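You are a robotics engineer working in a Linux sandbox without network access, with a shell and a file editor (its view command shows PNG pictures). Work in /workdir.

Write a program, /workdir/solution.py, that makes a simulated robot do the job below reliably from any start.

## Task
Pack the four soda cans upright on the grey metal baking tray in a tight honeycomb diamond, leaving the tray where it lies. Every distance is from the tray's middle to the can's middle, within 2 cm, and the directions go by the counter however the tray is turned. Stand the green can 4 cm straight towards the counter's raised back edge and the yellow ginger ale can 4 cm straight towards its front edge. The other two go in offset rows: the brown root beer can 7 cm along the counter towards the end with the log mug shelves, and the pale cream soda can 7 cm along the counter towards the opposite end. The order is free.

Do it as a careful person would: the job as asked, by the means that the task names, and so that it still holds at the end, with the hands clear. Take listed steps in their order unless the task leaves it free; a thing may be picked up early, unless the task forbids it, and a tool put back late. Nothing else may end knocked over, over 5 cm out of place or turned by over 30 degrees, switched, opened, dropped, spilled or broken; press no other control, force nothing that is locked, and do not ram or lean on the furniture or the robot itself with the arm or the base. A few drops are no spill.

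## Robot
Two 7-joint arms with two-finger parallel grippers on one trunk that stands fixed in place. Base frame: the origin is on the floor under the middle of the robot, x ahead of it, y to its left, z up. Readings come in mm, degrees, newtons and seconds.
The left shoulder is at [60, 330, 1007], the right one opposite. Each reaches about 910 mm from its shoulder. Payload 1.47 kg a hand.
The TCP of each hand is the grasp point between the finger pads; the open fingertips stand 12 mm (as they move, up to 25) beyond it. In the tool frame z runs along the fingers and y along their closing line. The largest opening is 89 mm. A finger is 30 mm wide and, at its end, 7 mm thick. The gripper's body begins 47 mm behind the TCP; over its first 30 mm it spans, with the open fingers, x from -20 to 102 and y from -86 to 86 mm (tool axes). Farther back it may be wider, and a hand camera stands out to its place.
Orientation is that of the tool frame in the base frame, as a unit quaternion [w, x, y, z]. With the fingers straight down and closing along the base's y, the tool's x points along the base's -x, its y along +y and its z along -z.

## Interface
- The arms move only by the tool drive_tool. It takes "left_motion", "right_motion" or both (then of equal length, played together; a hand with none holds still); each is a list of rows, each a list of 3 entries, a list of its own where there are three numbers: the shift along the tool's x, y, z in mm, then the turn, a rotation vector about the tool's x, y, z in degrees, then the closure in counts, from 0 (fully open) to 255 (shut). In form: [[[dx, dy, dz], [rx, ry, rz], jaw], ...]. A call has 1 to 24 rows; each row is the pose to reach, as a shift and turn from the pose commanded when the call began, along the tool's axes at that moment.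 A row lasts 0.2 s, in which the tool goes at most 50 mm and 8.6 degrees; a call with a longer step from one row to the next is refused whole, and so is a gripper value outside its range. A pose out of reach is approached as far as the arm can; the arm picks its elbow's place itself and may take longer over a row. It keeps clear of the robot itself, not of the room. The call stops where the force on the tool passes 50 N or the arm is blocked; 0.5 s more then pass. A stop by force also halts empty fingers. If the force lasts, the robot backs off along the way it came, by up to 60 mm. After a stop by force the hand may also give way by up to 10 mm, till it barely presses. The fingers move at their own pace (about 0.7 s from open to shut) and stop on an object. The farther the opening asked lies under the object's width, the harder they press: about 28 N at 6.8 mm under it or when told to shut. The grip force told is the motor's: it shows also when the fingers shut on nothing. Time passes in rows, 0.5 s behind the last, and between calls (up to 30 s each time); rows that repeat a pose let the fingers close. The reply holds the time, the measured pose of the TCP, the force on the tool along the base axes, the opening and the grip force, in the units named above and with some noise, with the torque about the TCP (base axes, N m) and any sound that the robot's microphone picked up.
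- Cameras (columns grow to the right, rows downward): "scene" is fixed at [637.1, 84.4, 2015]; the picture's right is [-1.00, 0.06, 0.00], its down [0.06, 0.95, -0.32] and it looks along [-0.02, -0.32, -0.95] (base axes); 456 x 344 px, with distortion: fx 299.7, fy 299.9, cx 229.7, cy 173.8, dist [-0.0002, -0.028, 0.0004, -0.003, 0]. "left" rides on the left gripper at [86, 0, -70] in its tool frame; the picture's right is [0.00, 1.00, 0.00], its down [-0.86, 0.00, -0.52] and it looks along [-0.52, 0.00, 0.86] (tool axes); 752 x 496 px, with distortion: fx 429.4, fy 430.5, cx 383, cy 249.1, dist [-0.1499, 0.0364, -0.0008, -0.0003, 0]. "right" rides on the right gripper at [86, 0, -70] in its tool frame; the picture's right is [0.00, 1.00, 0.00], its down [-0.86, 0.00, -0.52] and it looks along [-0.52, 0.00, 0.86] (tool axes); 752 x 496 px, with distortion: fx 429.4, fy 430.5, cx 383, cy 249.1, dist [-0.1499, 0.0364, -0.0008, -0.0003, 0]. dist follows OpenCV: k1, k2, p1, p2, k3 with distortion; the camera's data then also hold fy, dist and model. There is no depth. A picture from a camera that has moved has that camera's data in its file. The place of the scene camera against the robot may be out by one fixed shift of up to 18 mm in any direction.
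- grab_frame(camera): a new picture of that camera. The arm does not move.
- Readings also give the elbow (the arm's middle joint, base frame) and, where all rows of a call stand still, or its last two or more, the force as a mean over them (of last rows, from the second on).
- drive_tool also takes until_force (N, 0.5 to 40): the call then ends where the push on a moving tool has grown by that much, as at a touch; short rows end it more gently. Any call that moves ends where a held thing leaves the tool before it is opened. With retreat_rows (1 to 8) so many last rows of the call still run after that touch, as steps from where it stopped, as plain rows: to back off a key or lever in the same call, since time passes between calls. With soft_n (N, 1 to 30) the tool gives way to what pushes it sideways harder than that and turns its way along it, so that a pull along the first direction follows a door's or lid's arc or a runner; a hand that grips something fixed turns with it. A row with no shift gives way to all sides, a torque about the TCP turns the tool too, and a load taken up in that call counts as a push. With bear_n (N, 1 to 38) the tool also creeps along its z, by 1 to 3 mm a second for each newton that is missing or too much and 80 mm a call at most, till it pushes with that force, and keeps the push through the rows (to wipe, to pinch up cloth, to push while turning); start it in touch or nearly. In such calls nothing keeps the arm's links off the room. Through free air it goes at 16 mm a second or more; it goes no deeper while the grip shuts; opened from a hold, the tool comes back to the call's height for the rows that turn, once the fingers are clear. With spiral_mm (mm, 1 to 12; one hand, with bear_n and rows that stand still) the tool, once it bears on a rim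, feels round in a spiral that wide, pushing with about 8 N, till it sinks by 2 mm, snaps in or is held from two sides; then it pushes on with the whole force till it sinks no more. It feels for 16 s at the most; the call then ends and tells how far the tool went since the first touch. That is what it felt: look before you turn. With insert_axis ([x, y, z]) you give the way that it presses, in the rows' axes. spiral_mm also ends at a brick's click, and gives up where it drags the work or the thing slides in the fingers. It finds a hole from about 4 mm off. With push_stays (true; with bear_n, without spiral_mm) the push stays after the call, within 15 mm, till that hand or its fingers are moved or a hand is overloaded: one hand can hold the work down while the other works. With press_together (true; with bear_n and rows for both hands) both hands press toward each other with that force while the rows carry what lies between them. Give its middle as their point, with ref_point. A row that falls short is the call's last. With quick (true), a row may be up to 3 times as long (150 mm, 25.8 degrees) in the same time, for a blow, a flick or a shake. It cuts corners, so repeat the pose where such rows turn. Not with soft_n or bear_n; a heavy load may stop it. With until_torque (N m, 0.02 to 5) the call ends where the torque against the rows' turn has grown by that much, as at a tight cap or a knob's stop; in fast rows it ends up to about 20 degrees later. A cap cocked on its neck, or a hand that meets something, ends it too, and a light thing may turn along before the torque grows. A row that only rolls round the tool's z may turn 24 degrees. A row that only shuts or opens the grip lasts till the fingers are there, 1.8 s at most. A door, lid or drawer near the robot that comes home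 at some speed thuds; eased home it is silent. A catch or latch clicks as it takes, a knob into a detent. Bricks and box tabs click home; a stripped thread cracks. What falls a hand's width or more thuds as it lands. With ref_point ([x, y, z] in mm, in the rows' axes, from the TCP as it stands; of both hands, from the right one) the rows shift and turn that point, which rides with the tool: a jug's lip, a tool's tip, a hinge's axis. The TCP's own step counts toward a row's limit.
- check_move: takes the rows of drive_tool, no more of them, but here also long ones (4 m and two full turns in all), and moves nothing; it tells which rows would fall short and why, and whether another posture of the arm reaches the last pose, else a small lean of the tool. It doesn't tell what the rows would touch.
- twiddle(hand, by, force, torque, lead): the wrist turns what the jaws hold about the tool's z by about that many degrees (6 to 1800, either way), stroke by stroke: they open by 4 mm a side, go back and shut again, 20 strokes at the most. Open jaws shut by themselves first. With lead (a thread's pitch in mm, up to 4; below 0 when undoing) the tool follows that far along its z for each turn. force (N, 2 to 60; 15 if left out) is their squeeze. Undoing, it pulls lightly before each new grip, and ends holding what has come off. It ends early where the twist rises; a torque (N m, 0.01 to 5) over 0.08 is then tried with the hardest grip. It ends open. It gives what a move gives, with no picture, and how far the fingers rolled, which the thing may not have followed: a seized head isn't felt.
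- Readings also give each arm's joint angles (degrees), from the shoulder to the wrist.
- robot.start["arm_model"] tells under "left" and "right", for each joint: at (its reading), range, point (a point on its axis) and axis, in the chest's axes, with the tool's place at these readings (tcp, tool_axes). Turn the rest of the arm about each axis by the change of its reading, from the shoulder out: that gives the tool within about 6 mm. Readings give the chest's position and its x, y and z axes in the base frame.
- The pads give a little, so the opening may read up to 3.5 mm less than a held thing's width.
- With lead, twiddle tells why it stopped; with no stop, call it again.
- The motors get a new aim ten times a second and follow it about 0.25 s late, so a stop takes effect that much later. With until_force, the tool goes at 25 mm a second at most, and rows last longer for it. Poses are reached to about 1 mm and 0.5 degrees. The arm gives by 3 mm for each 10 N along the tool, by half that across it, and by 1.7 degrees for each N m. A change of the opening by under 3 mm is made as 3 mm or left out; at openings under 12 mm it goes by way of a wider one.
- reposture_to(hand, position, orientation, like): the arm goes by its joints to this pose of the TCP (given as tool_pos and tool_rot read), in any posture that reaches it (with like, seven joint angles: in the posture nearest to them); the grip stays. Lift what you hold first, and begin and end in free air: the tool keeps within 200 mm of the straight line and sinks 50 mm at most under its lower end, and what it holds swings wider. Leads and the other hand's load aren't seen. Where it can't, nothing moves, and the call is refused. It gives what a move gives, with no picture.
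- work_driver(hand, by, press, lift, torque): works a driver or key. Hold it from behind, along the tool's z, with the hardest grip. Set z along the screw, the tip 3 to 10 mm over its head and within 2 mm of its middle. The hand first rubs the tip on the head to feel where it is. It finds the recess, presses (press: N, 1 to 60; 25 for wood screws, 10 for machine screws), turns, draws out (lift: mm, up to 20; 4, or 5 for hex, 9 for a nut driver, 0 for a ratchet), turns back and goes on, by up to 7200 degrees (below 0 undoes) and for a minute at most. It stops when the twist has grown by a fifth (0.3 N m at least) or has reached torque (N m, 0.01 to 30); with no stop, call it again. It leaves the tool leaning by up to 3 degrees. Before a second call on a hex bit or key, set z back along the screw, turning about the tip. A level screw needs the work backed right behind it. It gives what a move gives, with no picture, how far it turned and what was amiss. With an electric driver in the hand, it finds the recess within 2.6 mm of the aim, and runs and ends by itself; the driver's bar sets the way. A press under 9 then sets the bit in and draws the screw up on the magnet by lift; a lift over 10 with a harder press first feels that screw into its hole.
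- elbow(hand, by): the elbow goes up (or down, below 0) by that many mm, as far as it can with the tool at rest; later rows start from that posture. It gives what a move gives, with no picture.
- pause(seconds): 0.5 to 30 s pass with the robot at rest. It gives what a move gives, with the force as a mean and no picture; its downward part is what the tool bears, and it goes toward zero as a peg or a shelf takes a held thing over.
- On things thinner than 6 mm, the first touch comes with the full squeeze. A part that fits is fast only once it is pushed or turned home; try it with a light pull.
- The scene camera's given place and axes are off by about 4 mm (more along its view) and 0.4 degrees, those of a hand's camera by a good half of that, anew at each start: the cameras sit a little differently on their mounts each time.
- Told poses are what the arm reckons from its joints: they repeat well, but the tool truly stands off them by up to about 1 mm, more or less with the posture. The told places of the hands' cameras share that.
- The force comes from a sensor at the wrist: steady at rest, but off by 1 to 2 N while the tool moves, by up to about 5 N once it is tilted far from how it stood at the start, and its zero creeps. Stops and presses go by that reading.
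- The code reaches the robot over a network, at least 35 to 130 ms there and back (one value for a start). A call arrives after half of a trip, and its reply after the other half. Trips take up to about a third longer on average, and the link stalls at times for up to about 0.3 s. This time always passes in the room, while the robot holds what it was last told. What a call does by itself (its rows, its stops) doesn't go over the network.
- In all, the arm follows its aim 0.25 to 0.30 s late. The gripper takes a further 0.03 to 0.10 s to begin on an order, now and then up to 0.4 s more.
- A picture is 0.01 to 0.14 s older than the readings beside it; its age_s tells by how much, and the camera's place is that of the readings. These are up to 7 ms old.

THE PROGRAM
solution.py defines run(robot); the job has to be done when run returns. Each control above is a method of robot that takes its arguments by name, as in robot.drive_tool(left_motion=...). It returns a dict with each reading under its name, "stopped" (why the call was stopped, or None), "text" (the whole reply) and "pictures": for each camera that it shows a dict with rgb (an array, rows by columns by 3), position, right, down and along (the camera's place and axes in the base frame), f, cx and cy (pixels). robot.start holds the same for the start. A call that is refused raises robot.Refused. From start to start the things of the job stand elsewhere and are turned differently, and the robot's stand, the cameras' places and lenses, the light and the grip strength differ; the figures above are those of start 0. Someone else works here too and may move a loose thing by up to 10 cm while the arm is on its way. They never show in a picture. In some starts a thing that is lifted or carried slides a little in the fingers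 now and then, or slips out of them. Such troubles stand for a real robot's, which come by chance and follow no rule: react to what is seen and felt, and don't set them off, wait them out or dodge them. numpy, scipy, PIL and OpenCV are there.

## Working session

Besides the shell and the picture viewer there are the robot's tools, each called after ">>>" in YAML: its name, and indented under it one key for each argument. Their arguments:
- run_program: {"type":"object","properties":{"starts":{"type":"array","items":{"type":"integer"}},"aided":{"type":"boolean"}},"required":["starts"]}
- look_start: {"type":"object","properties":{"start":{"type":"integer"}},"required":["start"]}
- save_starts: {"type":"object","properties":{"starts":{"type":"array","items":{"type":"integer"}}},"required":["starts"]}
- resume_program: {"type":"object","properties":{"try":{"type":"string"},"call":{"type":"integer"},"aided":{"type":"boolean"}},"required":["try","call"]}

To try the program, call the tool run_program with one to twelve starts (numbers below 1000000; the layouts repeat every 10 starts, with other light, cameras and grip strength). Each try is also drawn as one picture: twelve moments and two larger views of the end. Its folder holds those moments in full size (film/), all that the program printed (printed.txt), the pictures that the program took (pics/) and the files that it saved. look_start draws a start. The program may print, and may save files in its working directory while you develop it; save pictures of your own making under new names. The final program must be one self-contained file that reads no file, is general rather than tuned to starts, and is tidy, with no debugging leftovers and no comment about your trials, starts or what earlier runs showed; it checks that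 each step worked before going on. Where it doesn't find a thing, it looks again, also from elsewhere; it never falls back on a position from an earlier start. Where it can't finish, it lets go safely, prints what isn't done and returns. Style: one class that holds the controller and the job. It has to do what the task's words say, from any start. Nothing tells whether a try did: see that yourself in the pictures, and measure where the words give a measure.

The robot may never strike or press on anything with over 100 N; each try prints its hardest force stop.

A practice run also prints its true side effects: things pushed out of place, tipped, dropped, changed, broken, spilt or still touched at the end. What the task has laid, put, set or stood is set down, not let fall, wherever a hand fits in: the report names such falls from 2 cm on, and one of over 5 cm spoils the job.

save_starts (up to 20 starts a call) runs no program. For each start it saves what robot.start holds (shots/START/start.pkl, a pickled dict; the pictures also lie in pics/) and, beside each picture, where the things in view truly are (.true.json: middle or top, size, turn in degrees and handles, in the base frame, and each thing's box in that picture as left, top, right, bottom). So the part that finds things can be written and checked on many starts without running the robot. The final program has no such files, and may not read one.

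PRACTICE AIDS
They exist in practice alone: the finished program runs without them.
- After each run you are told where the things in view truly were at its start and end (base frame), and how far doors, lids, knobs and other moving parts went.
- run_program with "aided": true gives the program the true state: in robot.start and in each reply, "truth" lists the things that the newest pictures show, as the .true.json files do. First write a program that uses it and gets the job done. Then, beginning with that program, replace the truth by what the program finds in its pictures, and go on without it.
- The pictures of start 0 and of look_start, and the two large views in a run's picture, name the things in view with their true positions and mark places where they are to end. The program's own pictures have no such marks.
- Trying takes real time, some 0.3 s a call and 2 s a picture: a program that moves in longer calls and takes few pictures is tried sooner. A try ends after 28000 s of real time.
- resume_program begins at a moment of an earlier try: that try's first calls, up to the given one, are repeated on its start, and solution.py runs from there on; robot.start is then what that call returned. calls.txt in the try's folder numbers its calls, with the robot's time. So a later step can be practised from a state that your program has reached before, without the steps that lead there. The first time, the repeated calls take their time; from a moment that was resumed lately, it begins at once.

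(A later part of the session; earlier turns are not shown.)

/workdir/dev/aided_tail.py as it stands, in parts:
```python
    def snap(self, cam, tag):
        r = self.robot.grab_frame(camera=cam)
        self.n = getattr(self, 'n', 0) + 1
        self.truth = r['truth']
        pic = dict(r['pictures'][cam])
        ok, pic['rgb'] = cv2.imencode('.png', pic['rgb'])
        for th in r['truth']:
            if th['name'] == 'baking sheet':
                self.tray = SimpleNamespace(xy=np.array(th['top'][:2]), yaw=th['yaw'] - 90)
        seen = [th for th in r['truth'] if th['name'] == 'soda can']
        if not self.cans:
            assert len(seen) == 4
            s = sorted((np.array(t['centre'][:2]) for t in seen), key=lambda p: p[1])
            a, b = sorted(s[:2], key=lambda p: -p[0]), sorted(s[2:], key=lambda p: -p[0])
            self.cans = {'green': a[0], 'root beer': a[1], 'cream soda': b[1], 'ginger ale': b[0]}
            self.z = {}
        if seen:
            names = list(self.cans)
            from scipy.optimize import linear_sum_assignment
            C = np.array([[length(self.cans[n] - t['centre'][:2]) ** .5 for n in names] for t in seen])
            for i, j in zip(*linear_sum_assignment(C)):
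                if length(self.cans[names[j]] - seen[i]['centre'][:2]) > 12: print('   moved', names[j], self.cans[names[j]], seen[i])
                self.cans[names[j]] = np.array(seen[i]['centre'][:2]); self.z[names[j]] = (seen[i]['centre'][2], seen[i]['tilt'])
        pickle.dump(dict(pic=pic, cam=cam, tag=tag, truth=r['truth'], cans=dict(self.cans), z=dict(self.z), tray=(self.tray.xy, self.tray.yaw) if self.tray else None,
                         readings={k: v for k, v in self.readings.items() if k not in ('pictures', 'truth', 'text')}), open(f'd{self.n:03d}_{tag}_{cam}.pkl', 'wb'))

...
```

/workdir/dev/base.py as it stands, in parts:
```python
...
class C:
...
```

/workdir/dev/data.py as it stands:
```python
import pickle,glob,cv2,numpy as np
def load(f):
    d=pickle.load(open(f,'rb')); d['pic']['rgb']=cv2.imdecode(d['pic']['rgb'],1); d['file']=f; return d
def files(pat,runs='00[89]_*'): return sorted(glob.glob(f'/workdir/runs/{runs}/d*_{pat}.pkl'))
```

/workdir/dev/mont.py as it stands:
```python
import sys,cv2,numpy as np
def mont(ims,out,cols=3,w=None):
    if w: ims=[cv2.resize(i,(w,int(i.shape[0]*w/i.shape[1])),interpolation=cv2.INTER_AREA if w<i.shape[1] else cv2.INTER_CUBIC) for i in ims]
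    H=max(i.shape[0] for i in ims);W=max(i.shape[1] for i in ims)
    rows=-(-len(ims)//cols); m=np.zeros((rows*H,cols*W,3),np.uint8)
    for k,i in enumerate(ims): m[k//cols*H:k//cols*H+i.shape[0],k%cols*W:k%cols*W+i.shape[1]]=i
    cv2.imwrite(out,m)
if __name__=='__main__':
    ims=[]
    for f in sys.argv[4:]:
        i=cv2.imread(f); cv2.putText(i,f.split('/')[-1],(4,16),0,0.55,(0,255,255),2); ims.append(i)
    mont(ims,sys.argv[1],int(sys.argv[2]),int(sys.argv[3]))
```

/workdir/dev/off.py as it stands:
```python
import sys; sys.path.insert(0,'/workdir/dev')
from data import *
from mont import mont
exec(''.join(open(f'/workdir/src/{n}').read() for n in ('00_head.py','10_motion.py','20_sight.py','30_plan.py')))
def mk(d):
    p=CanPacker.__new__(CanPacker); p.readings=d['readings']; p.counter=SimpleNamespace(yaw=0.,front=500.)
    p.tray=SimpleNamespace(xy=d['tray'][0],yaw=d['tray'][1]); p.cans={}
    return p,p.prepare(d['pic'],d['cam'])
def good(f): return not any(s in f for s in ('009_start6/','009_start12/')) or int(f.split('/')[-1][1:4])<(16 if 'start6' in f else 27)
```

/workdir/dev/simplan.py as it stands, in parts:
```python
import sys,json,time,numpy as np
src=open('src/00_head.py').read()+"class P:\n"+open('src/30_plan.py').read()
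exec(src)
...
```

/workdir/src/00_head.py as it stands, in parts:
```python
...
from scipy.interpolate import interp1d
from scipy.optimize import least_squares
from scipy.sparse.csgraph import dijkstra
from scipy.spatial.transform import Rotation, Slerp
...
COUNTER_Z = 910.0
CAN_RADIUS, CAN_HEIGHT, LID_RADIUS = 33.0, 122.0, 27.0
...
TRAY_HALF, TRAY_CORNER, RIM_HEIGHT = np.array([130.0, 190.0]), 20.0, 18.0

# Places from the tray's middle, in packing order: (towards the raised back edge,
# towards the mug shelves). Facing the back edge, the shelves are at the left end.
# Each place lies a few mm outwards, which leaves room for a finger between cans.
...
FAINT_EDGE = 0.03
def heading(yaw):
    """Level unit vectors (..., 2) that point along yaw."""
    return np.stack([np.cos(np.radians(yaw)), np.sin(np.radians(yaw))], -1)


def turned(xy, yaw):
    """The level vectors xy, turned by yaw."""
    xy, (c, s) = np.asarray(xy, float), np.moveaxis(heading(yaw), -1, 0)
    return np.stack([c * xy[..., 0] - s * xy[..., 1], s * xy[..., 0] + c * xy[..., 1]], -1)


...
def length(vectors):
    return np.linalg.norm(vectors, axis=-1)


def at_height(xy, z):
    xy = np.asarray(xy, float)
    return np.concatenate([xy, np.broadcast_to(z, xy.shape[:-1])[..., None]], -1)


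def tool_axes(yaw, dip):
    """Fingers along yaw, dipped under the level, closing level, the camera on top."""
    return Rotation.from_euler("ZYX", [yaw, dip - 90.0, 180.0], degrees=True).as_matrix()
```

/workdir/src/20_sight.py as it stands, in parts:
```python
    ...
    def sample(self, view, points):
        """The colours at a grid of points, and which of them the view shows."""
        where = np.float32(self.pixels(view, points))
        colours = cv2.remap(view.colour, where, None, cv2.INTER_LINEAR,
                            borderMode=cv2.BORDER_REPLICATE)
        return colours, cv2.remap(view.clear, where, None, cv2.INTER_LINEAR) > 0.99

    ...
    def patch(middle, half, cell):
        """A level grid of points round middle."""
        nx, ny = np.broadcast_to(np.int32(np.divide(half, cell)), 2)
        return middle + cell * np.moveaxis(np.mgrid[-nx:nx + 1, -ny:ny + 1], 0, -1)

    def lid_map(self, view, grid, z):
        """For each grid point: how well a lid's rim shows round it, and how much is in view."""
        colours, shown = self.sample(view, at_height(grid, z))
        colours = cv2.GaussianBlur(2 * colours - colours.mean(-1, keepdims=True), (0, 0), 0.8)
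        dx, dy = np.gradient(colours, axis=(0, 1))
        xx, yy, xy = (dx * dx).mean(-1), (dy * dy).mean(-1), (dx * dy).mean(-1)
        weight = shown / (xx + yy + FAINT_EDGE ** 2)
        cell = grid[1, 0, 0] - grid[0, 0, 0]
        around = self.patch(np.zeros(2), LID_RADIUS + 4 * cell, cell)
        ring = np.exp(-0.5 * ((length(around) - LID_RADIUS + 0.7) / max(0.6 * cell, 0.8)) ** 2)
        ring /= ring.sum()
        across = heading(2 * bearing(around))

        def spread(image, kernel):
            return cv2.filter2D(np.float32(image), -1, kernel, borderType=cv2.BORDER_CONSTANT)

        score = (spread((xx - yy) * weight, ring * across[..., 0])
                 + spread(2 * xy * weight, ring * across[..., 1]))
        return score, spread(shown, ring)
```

View /tmp/a.png

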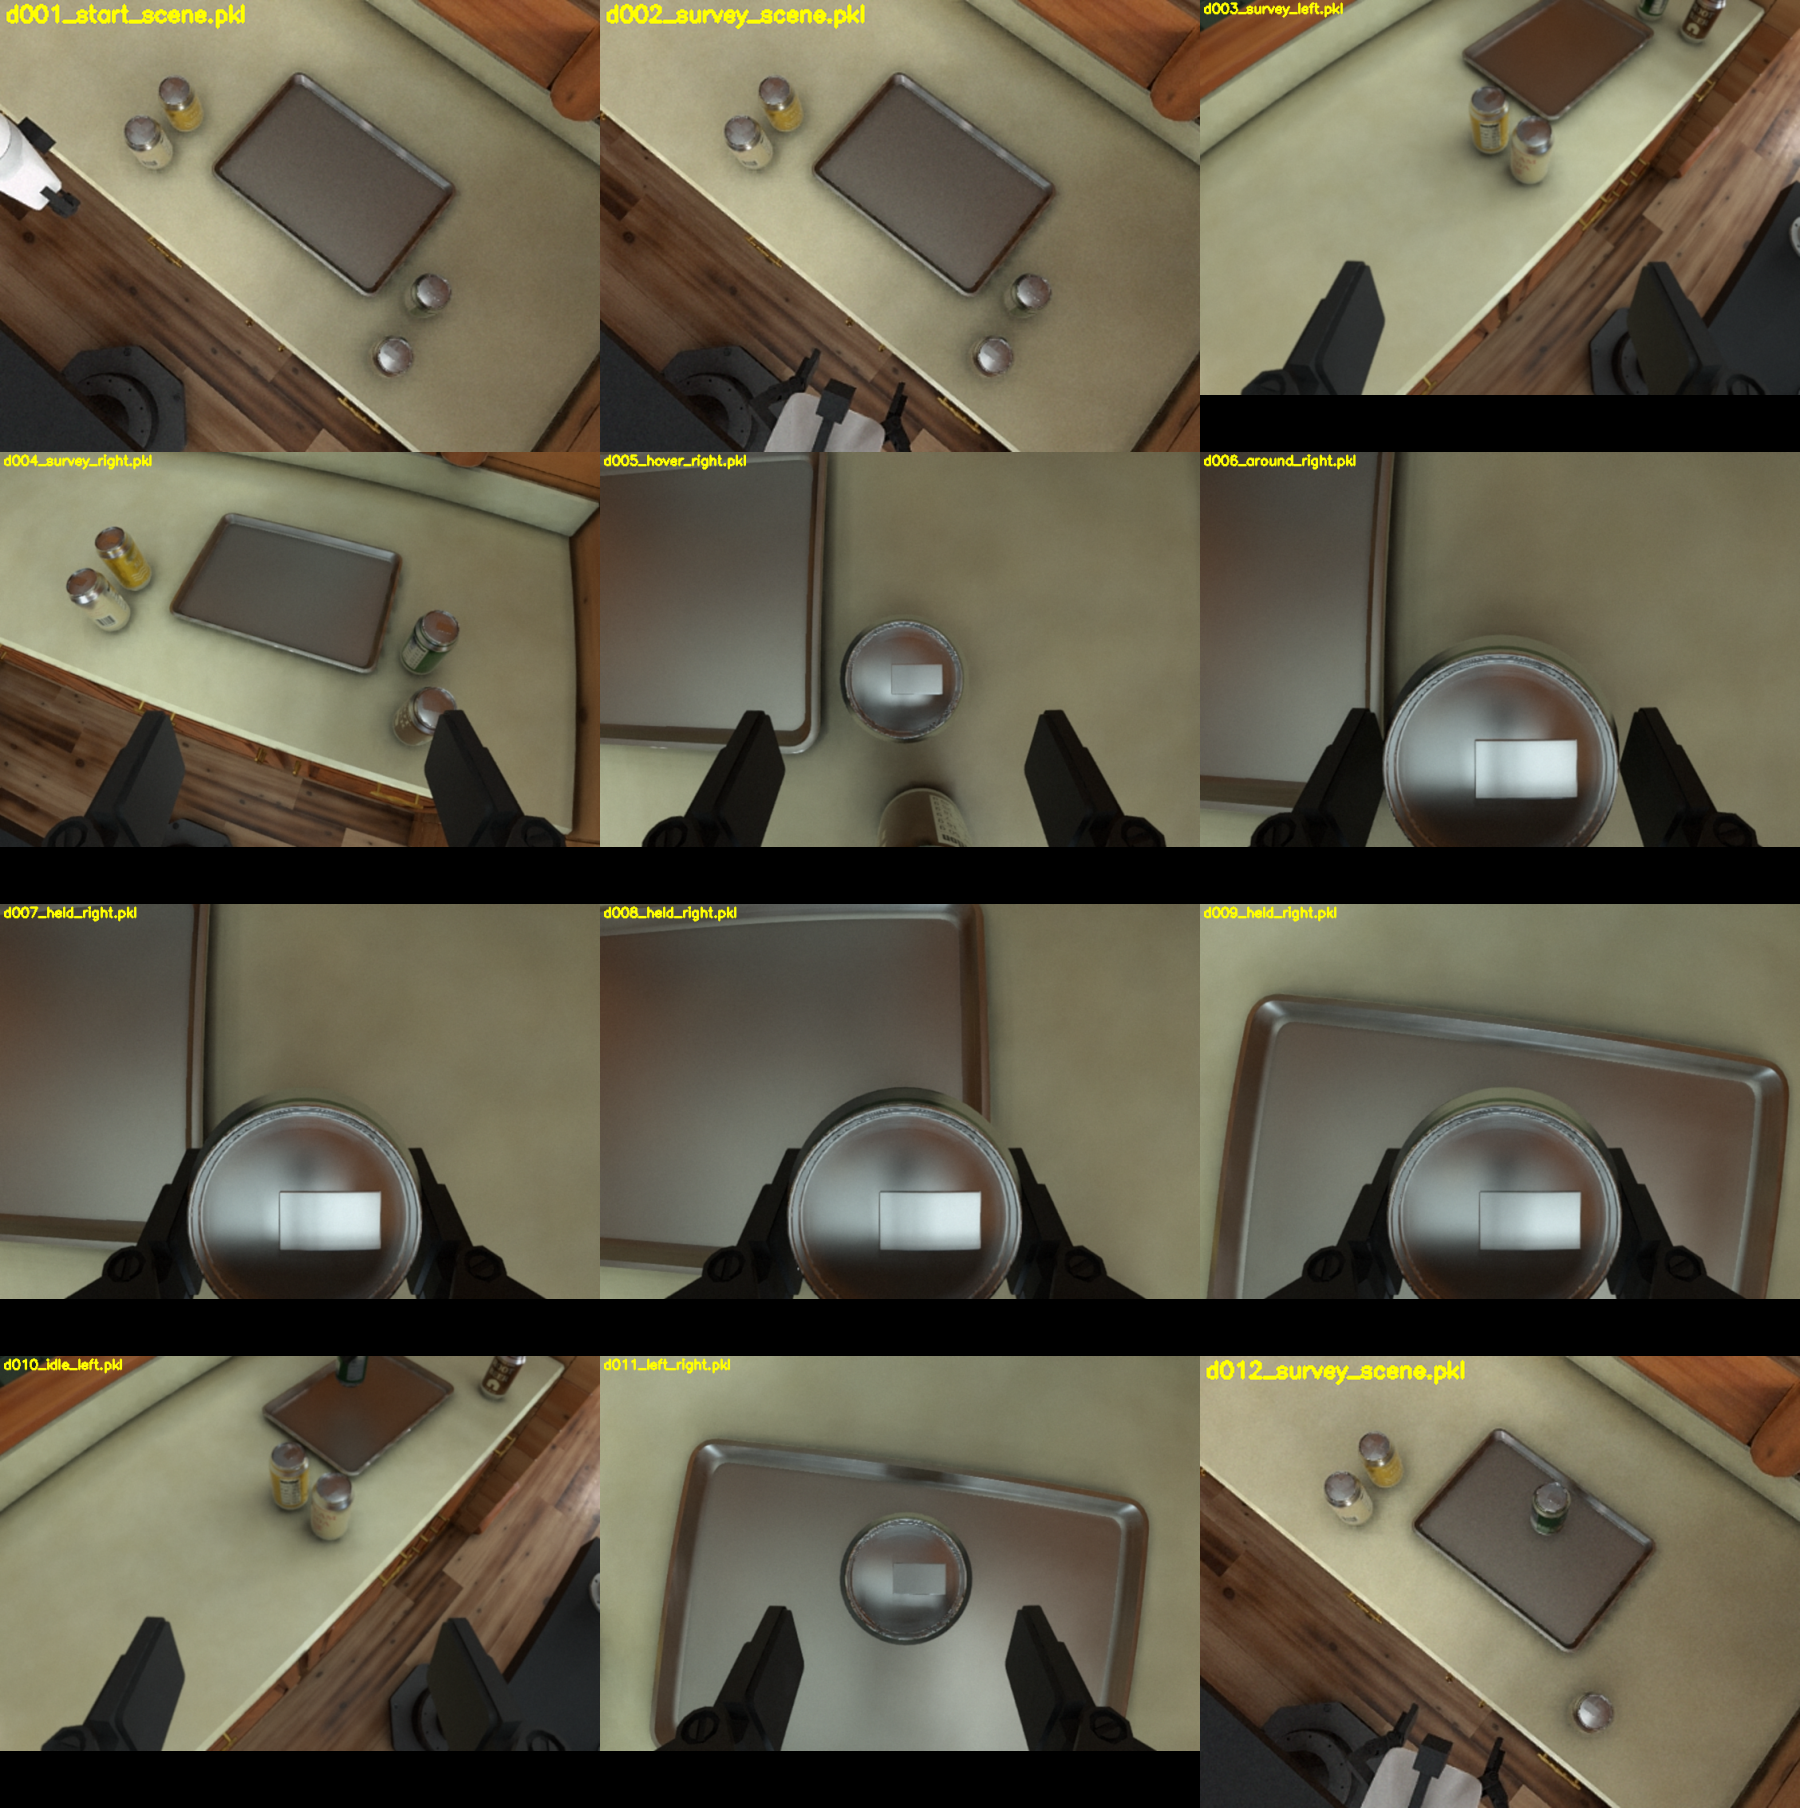

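```bash
cd /workdir/dev; python mont.py /tmp/a.png 4 456 $(for i in 0 1 2 3 4 5 6 7 8 9 10 11; do echo ../shots/$i/pics/000_scene.png; done); python - <<'E'
import pickle,numpy as np
for i in range(20):
    s=pickle.load(open(f'/workdir/shots/{i}/start.pkl','rb'))
    p=s['pictures']['scene']
    print(i,np.round(p['position']),round(p['f']),p['rgb'].shape,s['pictures']['left']['rgb'].shape,round(s['pictures']['left']['f']),s['left_tool_pos'],s['right_tool_pos'],s['chest position'])
E
cat ../shots/0/pics/000_scene.true.json | head -c 1500
```

```text
0 [ 637.   84. 2015.] 300 (344, 456, 3) (496, 752, 3) 429 [373.0, 118.4, 1174.7] [301.6, -649.5, 1231.0] [0.1, 0.0, 1006.9]
1 [ 768. -129. 2064.] 361 (344, 456, 3) (496, 752, 3) 429 [321.7, 222.8, 1163.0] [387.0, -560.2, 1111.8] [0.1, -0.1, 1007.0]
2 [ 768. -246. 2053.] 353 (344, 456, 3) (496, 752, 3) 429 [350.9, 174.4, 1203.3] [351.7, -604.8, 1228.9] [-0.2, -0.1, 1007.1]
3 [ 476. -373. 2020.] 463 (344, 456, 3) (496, 752, 3) 429 [457.8, 64.9, 1197.3] [276.0, -667.4, 1167.5] [0.1, -0.0, 1006.9]
4 [ 245. -212. 1975.] 463 (344, 456, 3) (496, 752, 3) 429 [358.0, 158.6, 1156.6] [363.1, -590.7, 1161.8] [0.0, 0.1, 1006.8]
5 [ 327.  -19. 1815.] 456 (344, 456, 3) (496, 752, 3) 429 [355.8, 163.1, 1238.5] [369.5, -129.7, 1241.4] [-0.1, -0.2, 1007.0]
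6 [ 816. -261. 2039.] 362 (344, 456, 3) (496, 752, 3) 429 [362.2, 148.9, 1221.9] [362.3, -592.3, 1139.4] [-0.0, 0.0, 1007.0]
7 [ 695. -141. 1876.] 375 (344, 456, 3) (496, 752, 3) 429 [319.0, 32.2, 1215.1] [357.9, -294.0, 1146.9] [0.0, -0.1, 1007.1]
8 [ 844. -141. 2019.] 366 (344, 456, 3) (496, 752, 3) 429 [343.2, 189.0, 1221.4] [458.0, -658.3, 1112.0] [-0.0, 0.1, 1007.1]
9 [ 598. -460. 1996.] 386 (344, 456, 3) (496, 752, 3) 429 [320.7, 8.2, 1200.7] [257.4, -678.5, 1152.8] [0.1, -0.1, 1007.2]
10 [ 862. -305. 2032.] 387 (344, 456, 3) (496, 752, 3) 429 [385.2, 70.0, 1216.5] [302.4, -649.2, 1236.0] [0.1, 0.0, 1007.0]
11 [ 762.  -80. 2075.] 328 (344, 456, 3) (496, 752, 3) 429 [341.9, 191.3, 1209.5] [388.1, -560.1, 1150.4] [0.1, -0.2, 1007.1]
12 [ 697.  -50. 2059.] 301 (344, 456, 3) (496, 752, 3) 429 [373.2, 118.8, 1195.7] [351.5, -604.6, 1218.1] [-0.2, -0.1, 1006.8]
13 [ 670. -259. 2040.] 313 (344, 456, 3) (496, 752, 3) 429 [318.3, 36.2, 1168.6] [276.0, -667.4, 1213.7] [-0.1, 0.0, 1006.9]
14 [ 708. -284. 2035.] 349 (344, 456, 3) (496, 752, 3) 429 [362.5, 148.2, 1207.8] [282.5, -521.6, 1238.7] [0.0, -0.0, 1007.1]
15 [ 720.   95. 2038.] 273 (344, 456, 3) (496, 752, 3) 429 [366.7, 138.4, 1235.6] [362.9, -592.1, 1227.4] [-0.0, -0.1, 1006.9]
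16 [ 370.  -40. 2018.] 463 (344, 456, 3) (496, 752, 3) 429 [341.5, 191.2, 1224.3] [363.1, -592.0, 1137.0] [0.1, 0.0, 1007.0]
17 [ 482. -186. 2007.] 463 (344, 456, 3) (496, 752, 3) 429 [385.0, 73.0, 1176.2] [274.2, -668.6, 1165.6] [-0.2, 0.0, 1007.0]
18 [ 706. -442. 1997.] 463 (344, 456, 3) (496, 752, 3) 429 [340.4, 193.5, 1135.0] [458.5, -658.5, 1111.9] [-0.1, 0.1, 1007.1]
19 [ 790.  -95. 1862.] 364 (344, 456, 3) (496, 752, 3) 429 [385.9, 67.6, 1145.9] [357.1, -358.5, 1156.0] [-0.1, -0.2, 1007.2]
{"time_s": 0.0, "things": [{"name": "soda can", "centre": [720.0, -408.0, 971.0], "size": [66.0, 66.0, 122.0], "yaw": 0.0, "tilt": 0, "foot_top_z": [910.0, 1032.0], "box": [190, 119, 210, 147]}, {"name": "baking sheet", "top": [819.0, -131.0, 914.0], "size": [355.0, 235.0], "yaw": 90.0}, {"name": "soda can", "centre": [720.0, 152.0, 971.0], "size": [66.0, 66.0, 122.0], "yaw": 0.0, "tilt": 0, "foot_top_z": [910.0, 1032.0], "box": [193, 280, 215, 304]}, {"name": "soda can", "centre": [599.0, -410.0, 971.0], "size": [66.0, 66.0, 122.0], "yaw": -9.0, "tilt": 0, "foot_top_z": [910.0, 1032.0], "box": [223, 118, 241, 145]}, {"name": "soda can", "centre": [602.0, 165.0, 971.0], "size": [66.0, 66.0, 122.0], "yaw": -8.0, "tilt": 0, "foot_top_z": [910.0, 1032.0], "box": [231, 283, 253, 307]}]}
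```

View /tmp/a.png

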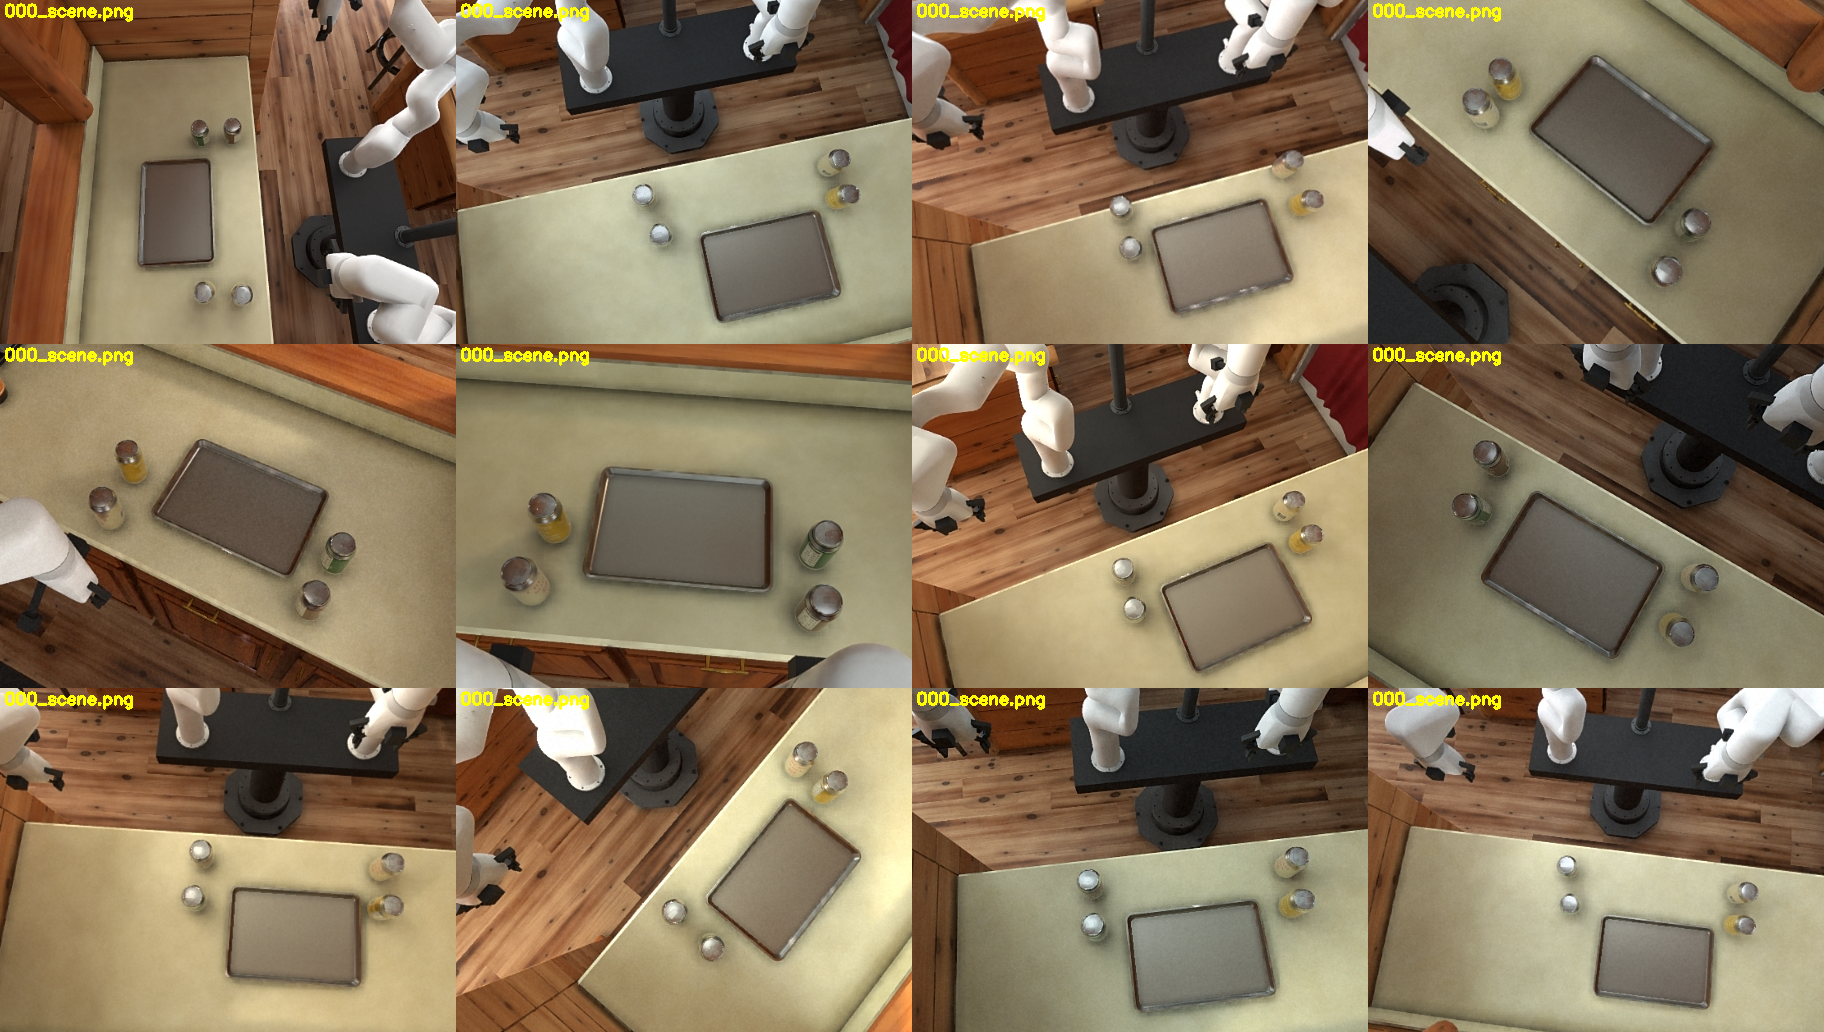

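```bash
cd /workdir/dev; cat > t2.py <<'E'
from off import *
ims=[]
for f in files('survey_left')[::9][:4]+files('survey_right')[3::9][:4]+files('start_scene')[::3][:4]:
    d=load(f); p,v=mk(d)
    g=p.patch(np.array([800.,-50]),(400,650),3.)
    c,sh=p.sample(v,at_height(g,928.))
    c=cv2.GaussianBlur(c,(0,0),.7)
    k=c-0.8*c.mean(-1,keepdims=True)
    on=sh&(abs(g[...,0]-800)<250)
    m=np.median(k[on],0)
    fo=length(k-m)
    print(f[-40:],m.round(2),np.percentile(fo[on],[25,50,70,90]).round(3))
    ims.append(cv2.applyColorMap(np.uint8(np.clip(fo/.25,0,1)*255*sh)[::-1,::-1],cv2.COLORMAP_JET))
mont(ims,'/tmp/a.png',4)
E
python t2.py
```

```text
dir/runs/008_start0/d003_survey_left.pkl [1.15 1.05 0.82] [0.025 0.051 0.143 0.347]
dir/runs/009_start1/d043_survey_left.pkl [1.12 1.1  0.92] [0.014 0.025 0.052 0.233]
ir/runs/009_start11/d033_survey_left.pkl [1.13 1.1  0.92] [0.018 0.037 0.084 0.224]
dir/runs/009_start2/d033_survey_left.pkl [1.13 1.09 0.92] [0.031 0.055 0.098 0.243]
ir/runs/008_start0/d034_survey_right.pkl [1.13 1.02 0.79] [0.035 0.055 0.089 0.229]
r/runs/009_start10/d024_survey_right.pkl [1.08 1.07 0.87] [0.044 0.064 0.099 0.188]
r/runs/009_start12/d014_survey_right.pkl [1.13 1.05 0.84] [0.055 0.088 0.134 0.229]
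ir/runs/009_start3/d014_survey_right.pkl [1.07 1.06 0.86] [0.041 0.062 0.094 0.191]
dir/runs/008_start0/d001_start_scene.pkl [1.13 1.03 0.82] [0.04  0.065 0.114 0.148]
ir/runs/009_start11/d001_start_scene.pkl [1.12 1.1  0.92] [0.024 0.044 0.078 0.147]
dir/runs/009_start3/d001_start_scene.pkl [1.09 1.03 0.85] [0.055 0.074 0.096 0.144]
dir/runs/009_start6/d001_start_scene.pkl [1.18 1.1  0.83] [0.02  0.036 0.077 0.129]
```

View /tmp/a.png

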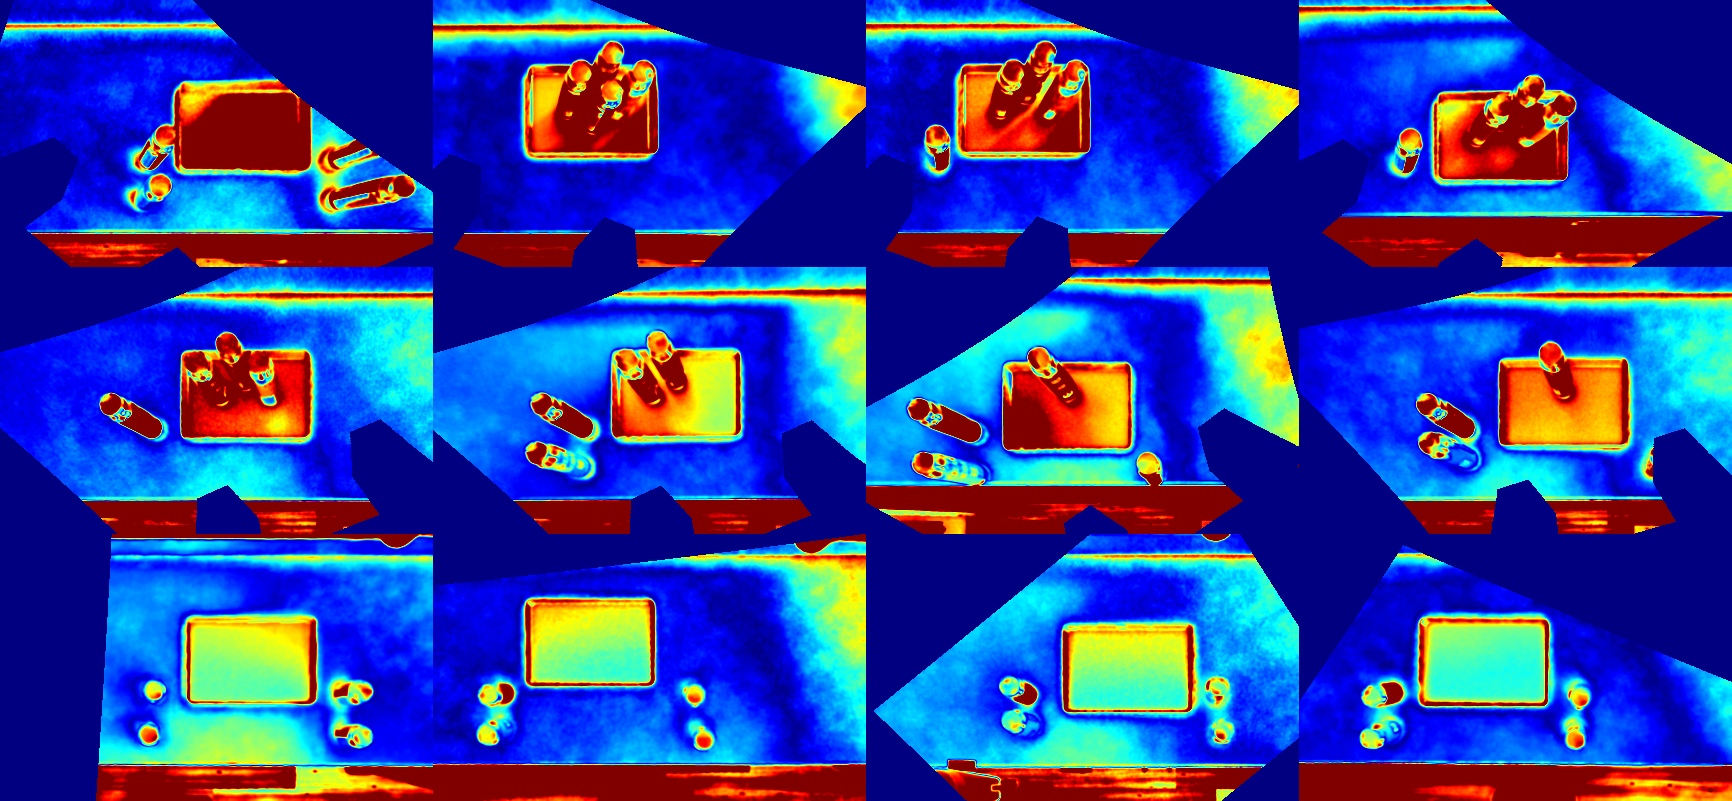

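```bash
cd /workdir && python - <<'E'
s=open('src/20_sight.py').read()
i=s.index('    def lid_map')
s=s[:i]+'''    def edges(self, view, grid, z):
        """Edges on a level grid, as complex numbers of size up to 1.

        Returns (rises, lines, shown). Rises point towards the counter's lighter,
        greener colour; lines hold twice the angle of any edge's normal.
        """
        colours, shown = self.sample(view, at_height(grid, z))
        colours = cv2.GaussianBlur(2 * colours - colours.mean(-1, keepdims=True), (0, 0), 0.8)
        dx, dy = np.gradient(colours, axis=(0, 1))
        slopes = (dx + 1j * dy) * shown[..., None]
        rises = slopes @ np.float32([-0.25, 1.25, 0.0])
        lines = (slopes ** 2).mean(-1) / ((np.abs(slopes) ** 2).mean(-1) + FAINT_EDGE ** 2)
        return rises / np.hypot(np.abs(rises), 2 * FAINT_EDGE), lines, shown

    @staticmethod
    def stencil(distance, blur, order=1):
        """The edges that an outline makes, from a map of the distance to it."""
        dx, dy = np.gradient(distance)
        weight = np.exp(-0.5 * (distance / blur) ** 2)
        return np.complex64(weight / weight.sum() * np.exp(1j * order * np.arctan2(dy, dx)))

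    @staticmethod
    def match(edges, stencil):
        return fftconvolve(edges, np.conj(stencil[::-1, ::-1]), "same").real

    def fit_outline(self, views, outline, reach, z, grid, yaws):
        """Where, and how turned, an outline (a distance function) fits the views best."""
        cell = grid[1, 0, 0] - grid[0, 0, 0]
        rises = sum(self.edges(view, grid, z)[0] for view in views)
        around = self.patch(np.zeros(2), reach, cell)
        fits = []
        for yaw in yaws:
            score = self.match(rises, self.stencil(outline(turned(around, -yaw)), cell))
            best = np.unravel_index(score.argmax(), score.shape)
            fits.append(SimpleNamespace(score=score[best], xy=grid[best], yaw=yaw))
        return max(fits, key=lambda fit: fit.score)

    def find_counter(self, views):
        edge = self.fit_outline(views, lambda xy: xy[..., 0], (200, 450), COUNTER_Z,
                                self.patch(np.array([520.0, 0.0]), (200, 600), 4.0),
                                np.arange(-20.0, 20.1, 1.0))
        return SimpleNamespace(yaw=edge.yaw, front=edge.xy @ heading(edge.yaw), score=edge.score)

    def find_tray(self, views):
        shape = (views, tray_outline, 240, COUNTER_Z + RIM_HEIGHT)
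        rough = self.fit_outline(*shape, self.patch(*WORK_AREA, 5.0), np.arange(-90.0, 90.0, 4.5))
        return self.fit_outline(*shape, self.patch(rough.xy, 240, 2.0), rough.yaw + np.arange(-3, 4))

    def lid_map(self, view, grid, z):
        """For each grid point: how well a lid's rim shows round it, and how much is in view."""
        _, lines, shown = self.edges(view, grid, z)
        cell = grid[1, 0, 0] - grid[0, 0, 0]
        around = self.patch(np.zeros(2), LID_RADIUS + 4 * cell, cell)
        ring = self.stencil(length(around) - LID_RADIUS + 0.7, max(0.6 * cell, 0.8), order=2)
        return self.match(lines, ring), self.match(np.float32(shown), np.abs(ring))

'''
open('src/20_sight.py','w').write(s)
s=open('src/00_head.py').read()
s=s.replace('from scipy.optimize import least_squares\n','from scipy.optimize import linear_sum_assignment\nfrom scipy.signal import fftconvolve\n')
s=s.replace('''def tool_axes(''','''def tray_outline(xy):
    """Distance from the tray's outline, in the tray's frame; below 0 inside it."""
    over = np.abs(xy) - TRAY_HALF + TRAY_CORNER
    return length(np.maximum(over, 0)) + np.minimum(over.max(-1), 0) - TRAY_CORNER


def tool_axes(''')
s=s.replace("\n# Places from","WORK_AREA = np.array([800.0, 0.0]), np.array([340.0, 700.0])\n\n# Places from")
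open('src/00_head.py','w').write(s)
E
cd dev; cat > t3.py <<'E'
from off import *
import time
def rep(name,R):
    R=np.array(R); print(name,len(R),'mean',R.mean(0).round(2),'min',R.min(0).round(2),'max',R.max(0).round(2))
for pat in ('start_scene','survey_left','survey_right','idle_*'):
  R=[];C=[];t=time.time()
  for f in list(filter(good,files(pat)))[::1 if 'start' in pat else 2]:
    d=load(f); p,v=mk(d)
    r=p.find_tray([v]); R.append([*(r.xy-p.tray.xy),(r.yaw-p.tray.yaw+90)%180-90,r.score])
    if length(r.xy-p.tray.xy)>(12 if 'start' not in pat else 30): print(f,R[-1])
    if 'idle' not in pat: c=p.find_counter([v]); C.append([c.yaw,c.front-(550 if f.split('/')[-2][-1]=='2' else 500),c.score])
  rep(pat,R); C and rep(' counter',C); print((time.time()-t)/len(R))
E
python t3.py
```

```text
start_scene 13 mean [-4.92 -1.85 -0.08  0.65] min [-18.  -22.   -1.    0.5] max [ 4.  15.   1.   0.8]
 counter 13 mean [0.   1.64 0.89] min [-1.  -8.   0.7] max [1.   8.   0.97]
0.7201954768254206
/workdir/runs/008_start0/d003_survey_left.pkl [np.float64(6.0), np.float64(29.0), np.float64(0.0), np.float32(0.5321702)]
/workdir/runs/008_start0/d043_survey_left.pkl [np.float64(4.0), np.float64(14.0), np.float64(0.0), np.float32(0.58656764)]
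/workdir/runs/009_start1/d033_survey_left.pkl [np.float64(2.0), np.float64(27.0), np.float64(0.0), np.float32(0.4695977)]
/workdir/runs/009_start11/d013_survey_left.pkl [np.float64(4.0), np.float64(12.0), np.float64(0.0), np.float32(0.56510997)]
/workdir/runs/009_start2/d013_survey_left.pkl [np.float64(7.0), np.float64(30.0), np.float64(0.0), np.float32(0.4944964)]
/workdir/runs/009_start2/d033_survey_left.pkl [np.float64(7.0), np.float64(13.0), np.float64(0.0), np.float32(0.53025466)]
/workdir/runs/009_start4/d013_survey_left.pkl [np.float64(-16.0), np.float64(26.0), np.float64(1.0), np.float32(0.5533791)]
/workdir/runs/009_start4/d033_survey_left.pkl [np.float64(0.0), np.float64(13.0), np.float64(0.0), np.float32(0.5653267)]
/workdir/runs/009_start6/d013_survey_left.pkl [np.float64(-15.0), np.float64(11.0), np.float64(0.0), np.float32(0.5852457)]
/workdir/runs/009_start8/d003_survey_left.pkl [np.float64(-1.0), np.float64(13.0), np.float64(0.0), np.float32(0.62134516)]
survey_left 30 mean [ 0.9   6.27 -0.03  0.61] min [-16.    -9.    -1.     0.47] max [ 8.   30.    1.    0.73]
 counter 30 mean [0.   1.2  0.89] min [ 0.  -4.   0.7] max [0.   8.   0.95]
0.48532277743021646
/workdir/runs/009_start1/d014_survey_right.pkl [np.float64(0.0), np.float64(-24.0), np.float64(1.5), np.float32(0.6141466)]
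/workdir/runs/009_start1/d034_survey_right.pkl [np.float64(1.0), np.float64(-26.0), np.float64(1.0), np.float32(0.5570968)]
/workdir/runs/009_start11/d014_survey_right.pkl [np.float64(2.0), np.float64(-19.0), np.float64(1.5), np.float32(0.6266079)]
/workdir/runs/009_start11/d034_survey_right.pkl [np.float64(2.0), np.float64(-19.0), np.float64(1.5), np.float32(0.5709938)]
/workdir/runs/009_start3/d004_survey_right.pkl [np.float64(-14.0), np.float64(2.0), np.float64(0.0), np.float32(0.6655494)]
/workdir/runs/009_start4/d014_survey_right.pkl [np.float64(5.0), np.float64(-13.0), np.float64(0.0), np.float32(0.58289313)]
/workdir/runs/009_start5/d004_survey_right.pkl [np.float64(4.0), np.float64(-21.0), np.float64(0.0), np.float32(0.63304794)]
/workdir/runs/009_start6/d014_survey_right.pkl [np.float64(0.0), np.float64(-23.0), np.float64(0.0), np.float32(0.6899941)]
/workdir/runs/009_start8/d004_survey_right.pkl [np.float64(1.0), np.float64(-24.0), np.float64(0.0), np.float32(0.7063001)]
/workdir/runs/009_start8/d044_survey_right.pkl [np.float64(1.0), np.float64(-24.0), np.float64(0.0), np.float32(0.55101365)]
survey_right 30 mean [ 0.57 -5.93  0.32  0.65] min [-14.   -26.     0.     0.54] max [6.  6.  1.5 0.8]
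 counter 30 mean [0.   1.07 0.83] min [ 0.   -6.    0.64] max [0.   4.   0.95]
0.42288671334584554
/workdir/runs/008_start0/d010_idle_left.pkl [np.float64(3.0), np.float64(13.0), np.float64(-1.0), np.float32(0.5061187)]
/workdir/runs/008_start0/d030_idle_left.pkl [np.float64(4.0), np.float64(15.0), np.float64(0.0), np.float32(0.54902506)]
/workdir/runs/009_start1/d010_idle_right.pkl [np.float64(1.0), np.float64(-24.0), np.float64(1.0), np.float32(0.5449185)]
/workdir/runs/009_start1/d030_idle_right.pkl [np.float64(-57.0), np.float64(-86.0), np.float64(-86.5), np.float32(0.3601041)]
/workdir/runs/009_start10/d010_idle_left.pkl [np.float64(-12.0), np.float64(35.0), np.float64(1.5), np.float32(0.5338203)]
/workdir/runs/009_start11/d010_idle_right.pkl [np.float64(1.0), np.float64(-19.0), np.float64(1.0), np.float32(0.56694746)]
/workdir/runs/009_start11/d030_idle_right.pkl [np.float64(-57.0), np.float64(-81.0), np.float64(-86.5), np.float32(0.35679293)]
/workdir/runs/009_start12/d010_idle_left.pkl [np.float64(-13.0), np.float64(16.0), np.float64(1.0), np.float32(0.552603)]
/workdir/runs/009_start2/d010_idle_left.pkl [np.float64(-8.0), np.float64(28.0), np.float64(1.0), np.float32(0.48488367)]
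/workdir/runs/009_start2/d030_idle_left.pkl [np.float64(7.0), np.float64(27.0), np.float64(0.0), np.float32(0.52185905)]
/workdir/runs/009_start4/d010_idle_left.pkl [np.float64(-16.0), np.float64(24.0), np.float64(0.0), np.float32(0.5500938)]
/workdir/runs/009_start4/d030_idle_left.pkl [np.float64(0.0), np.float64(13.0), np.float64(0.0), np.float32(0.5926316)]
/workdir/runs/009_start5/d030_idle_left.pkl [np.float64(4.0), np.float64(17.0), np.float64(0.0), np.float32(0.63126636)]
/workdir/runs/009_start6/d010_idle_left.pkl [np.float64(-15.0), np.float64(9.0), np.float64(0.0), np.float32(0.58228886)]
/workdir/runs/009_start7/d040_idle_left.pkl [np.float64(-5.0), np.float64(24.0), np.float64(0.0), np.float32(0.63808125)]
/workdir/runs/009_start8/d020_idle_right.pkl [np.float64(1.0), np.float64(-24.0), np.float64(0.0), np.float32(0.5598176)]
/workdir/runs/009_start9/d020_idle_left.pkl [np.float64(-4.0), np.float64(23.0), np.float64(-1.0), np.float32(0.49871373)]
/workdir/runs/009_start9/d040_idle_left.pkl [np.float64(-3.0), np.float64(20.0), np.float64(0.0), np.float32(0.60321885)]
idle_* 24 mean [-6.79  1.42 -7.15  0.55] min [-57.   -86.   -86.5    0.36] max [ 7.   35.    1.5   0.69]
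0.26951955755551654
```

```bash
cd /workdir/dev; cat > t2.py <<'E'
from off import *
ims=[]
for f in ['009_start8/d004_survey_right','009_start2/d013_survey_left','009_start3/d004_survey_right']:
    d=load('/workdir/runs/'+f+'.pkl'); p,v=mk(d)
    g=p.patch(p.tray.xy,(170,240),.8)
    c,sh=p.sample(v,at_height(g,928.))
    im=np.uint8(np.clip((np.exp(c)-20)*1.4,0,255))
    o=(abs(tray_outline(g-p.tray.xy))<.4)&((g.sum(-1)//8)%2==0); im[o]=(0,255,255)
    ims.append(im[::-1,::-1,::-1])
for f in ['009_start8/d004_survey_right','009_start2/d013_survey_left','009_start3/d004_survey_right']:
    d=load('/workdir/runs/'+f+'.pkl'); p,v=mk(d)
    g=p.patch(p.tray.xy,(170,240),2)
    r,l,sh=p.edges(v,g,928.)
    hsv=np.uint8(np.dstack([np.angle(r,deg=True)%360/2,255+0*r.real,abs(r)*255]))
    ims.append(cv2.cvtColor(hsv,cv2.COLOR_HSV2BGR)[::-1,::-1])
mont(ims,'/tmp/a.png',3,600)
E
python t2.py
```

```text
(no output)
```

View /tmp/a.png

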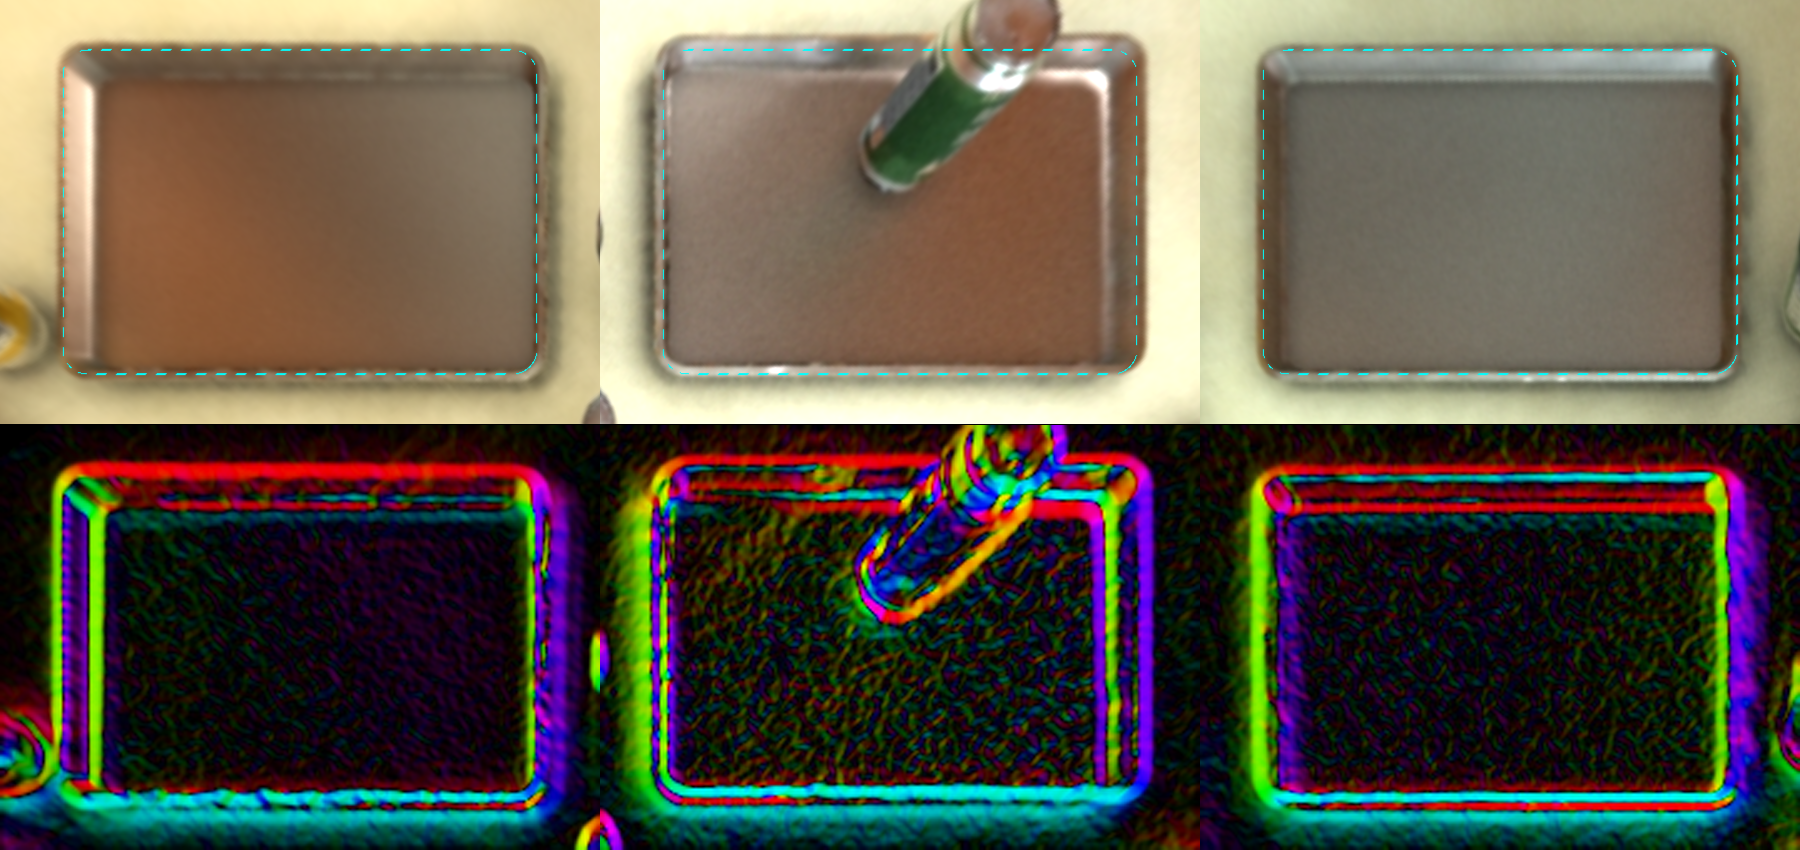

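```bash
cd /workdir/dev; cat > t2.py <<'E'
from off import *
ims=[]
fs=['009_start8/d004_survey_right','009_start2/d013_survey_left','009_start3/d004_survey_right','009_start6/d001_start_scene','009_start3/d009_held_right','009_start10/d010_idle_left']
for f in fs:
    d=load('/workdir/runs/'+f+'.pkl'); p,v=mk(d)
    g=p.patch(p.tray.xy,(170,240),2)
    c,sh=p.sample(v,at_height(g,928.))
    c=cv2.GaussianBlur(c,(0,0),.8)
    k=c@np.float32([-.5,1,-.5])
    ims.append(cv2.applyColorMap(np.uint8(np.clip((k+.05)/.25,0,1)*255*sh)[::-1,::-1],cv2.COLORMAP_JET))
mont(ims,'/tmp/a.png',3,500)
E
python t2.py
```

```text
(no output)
```

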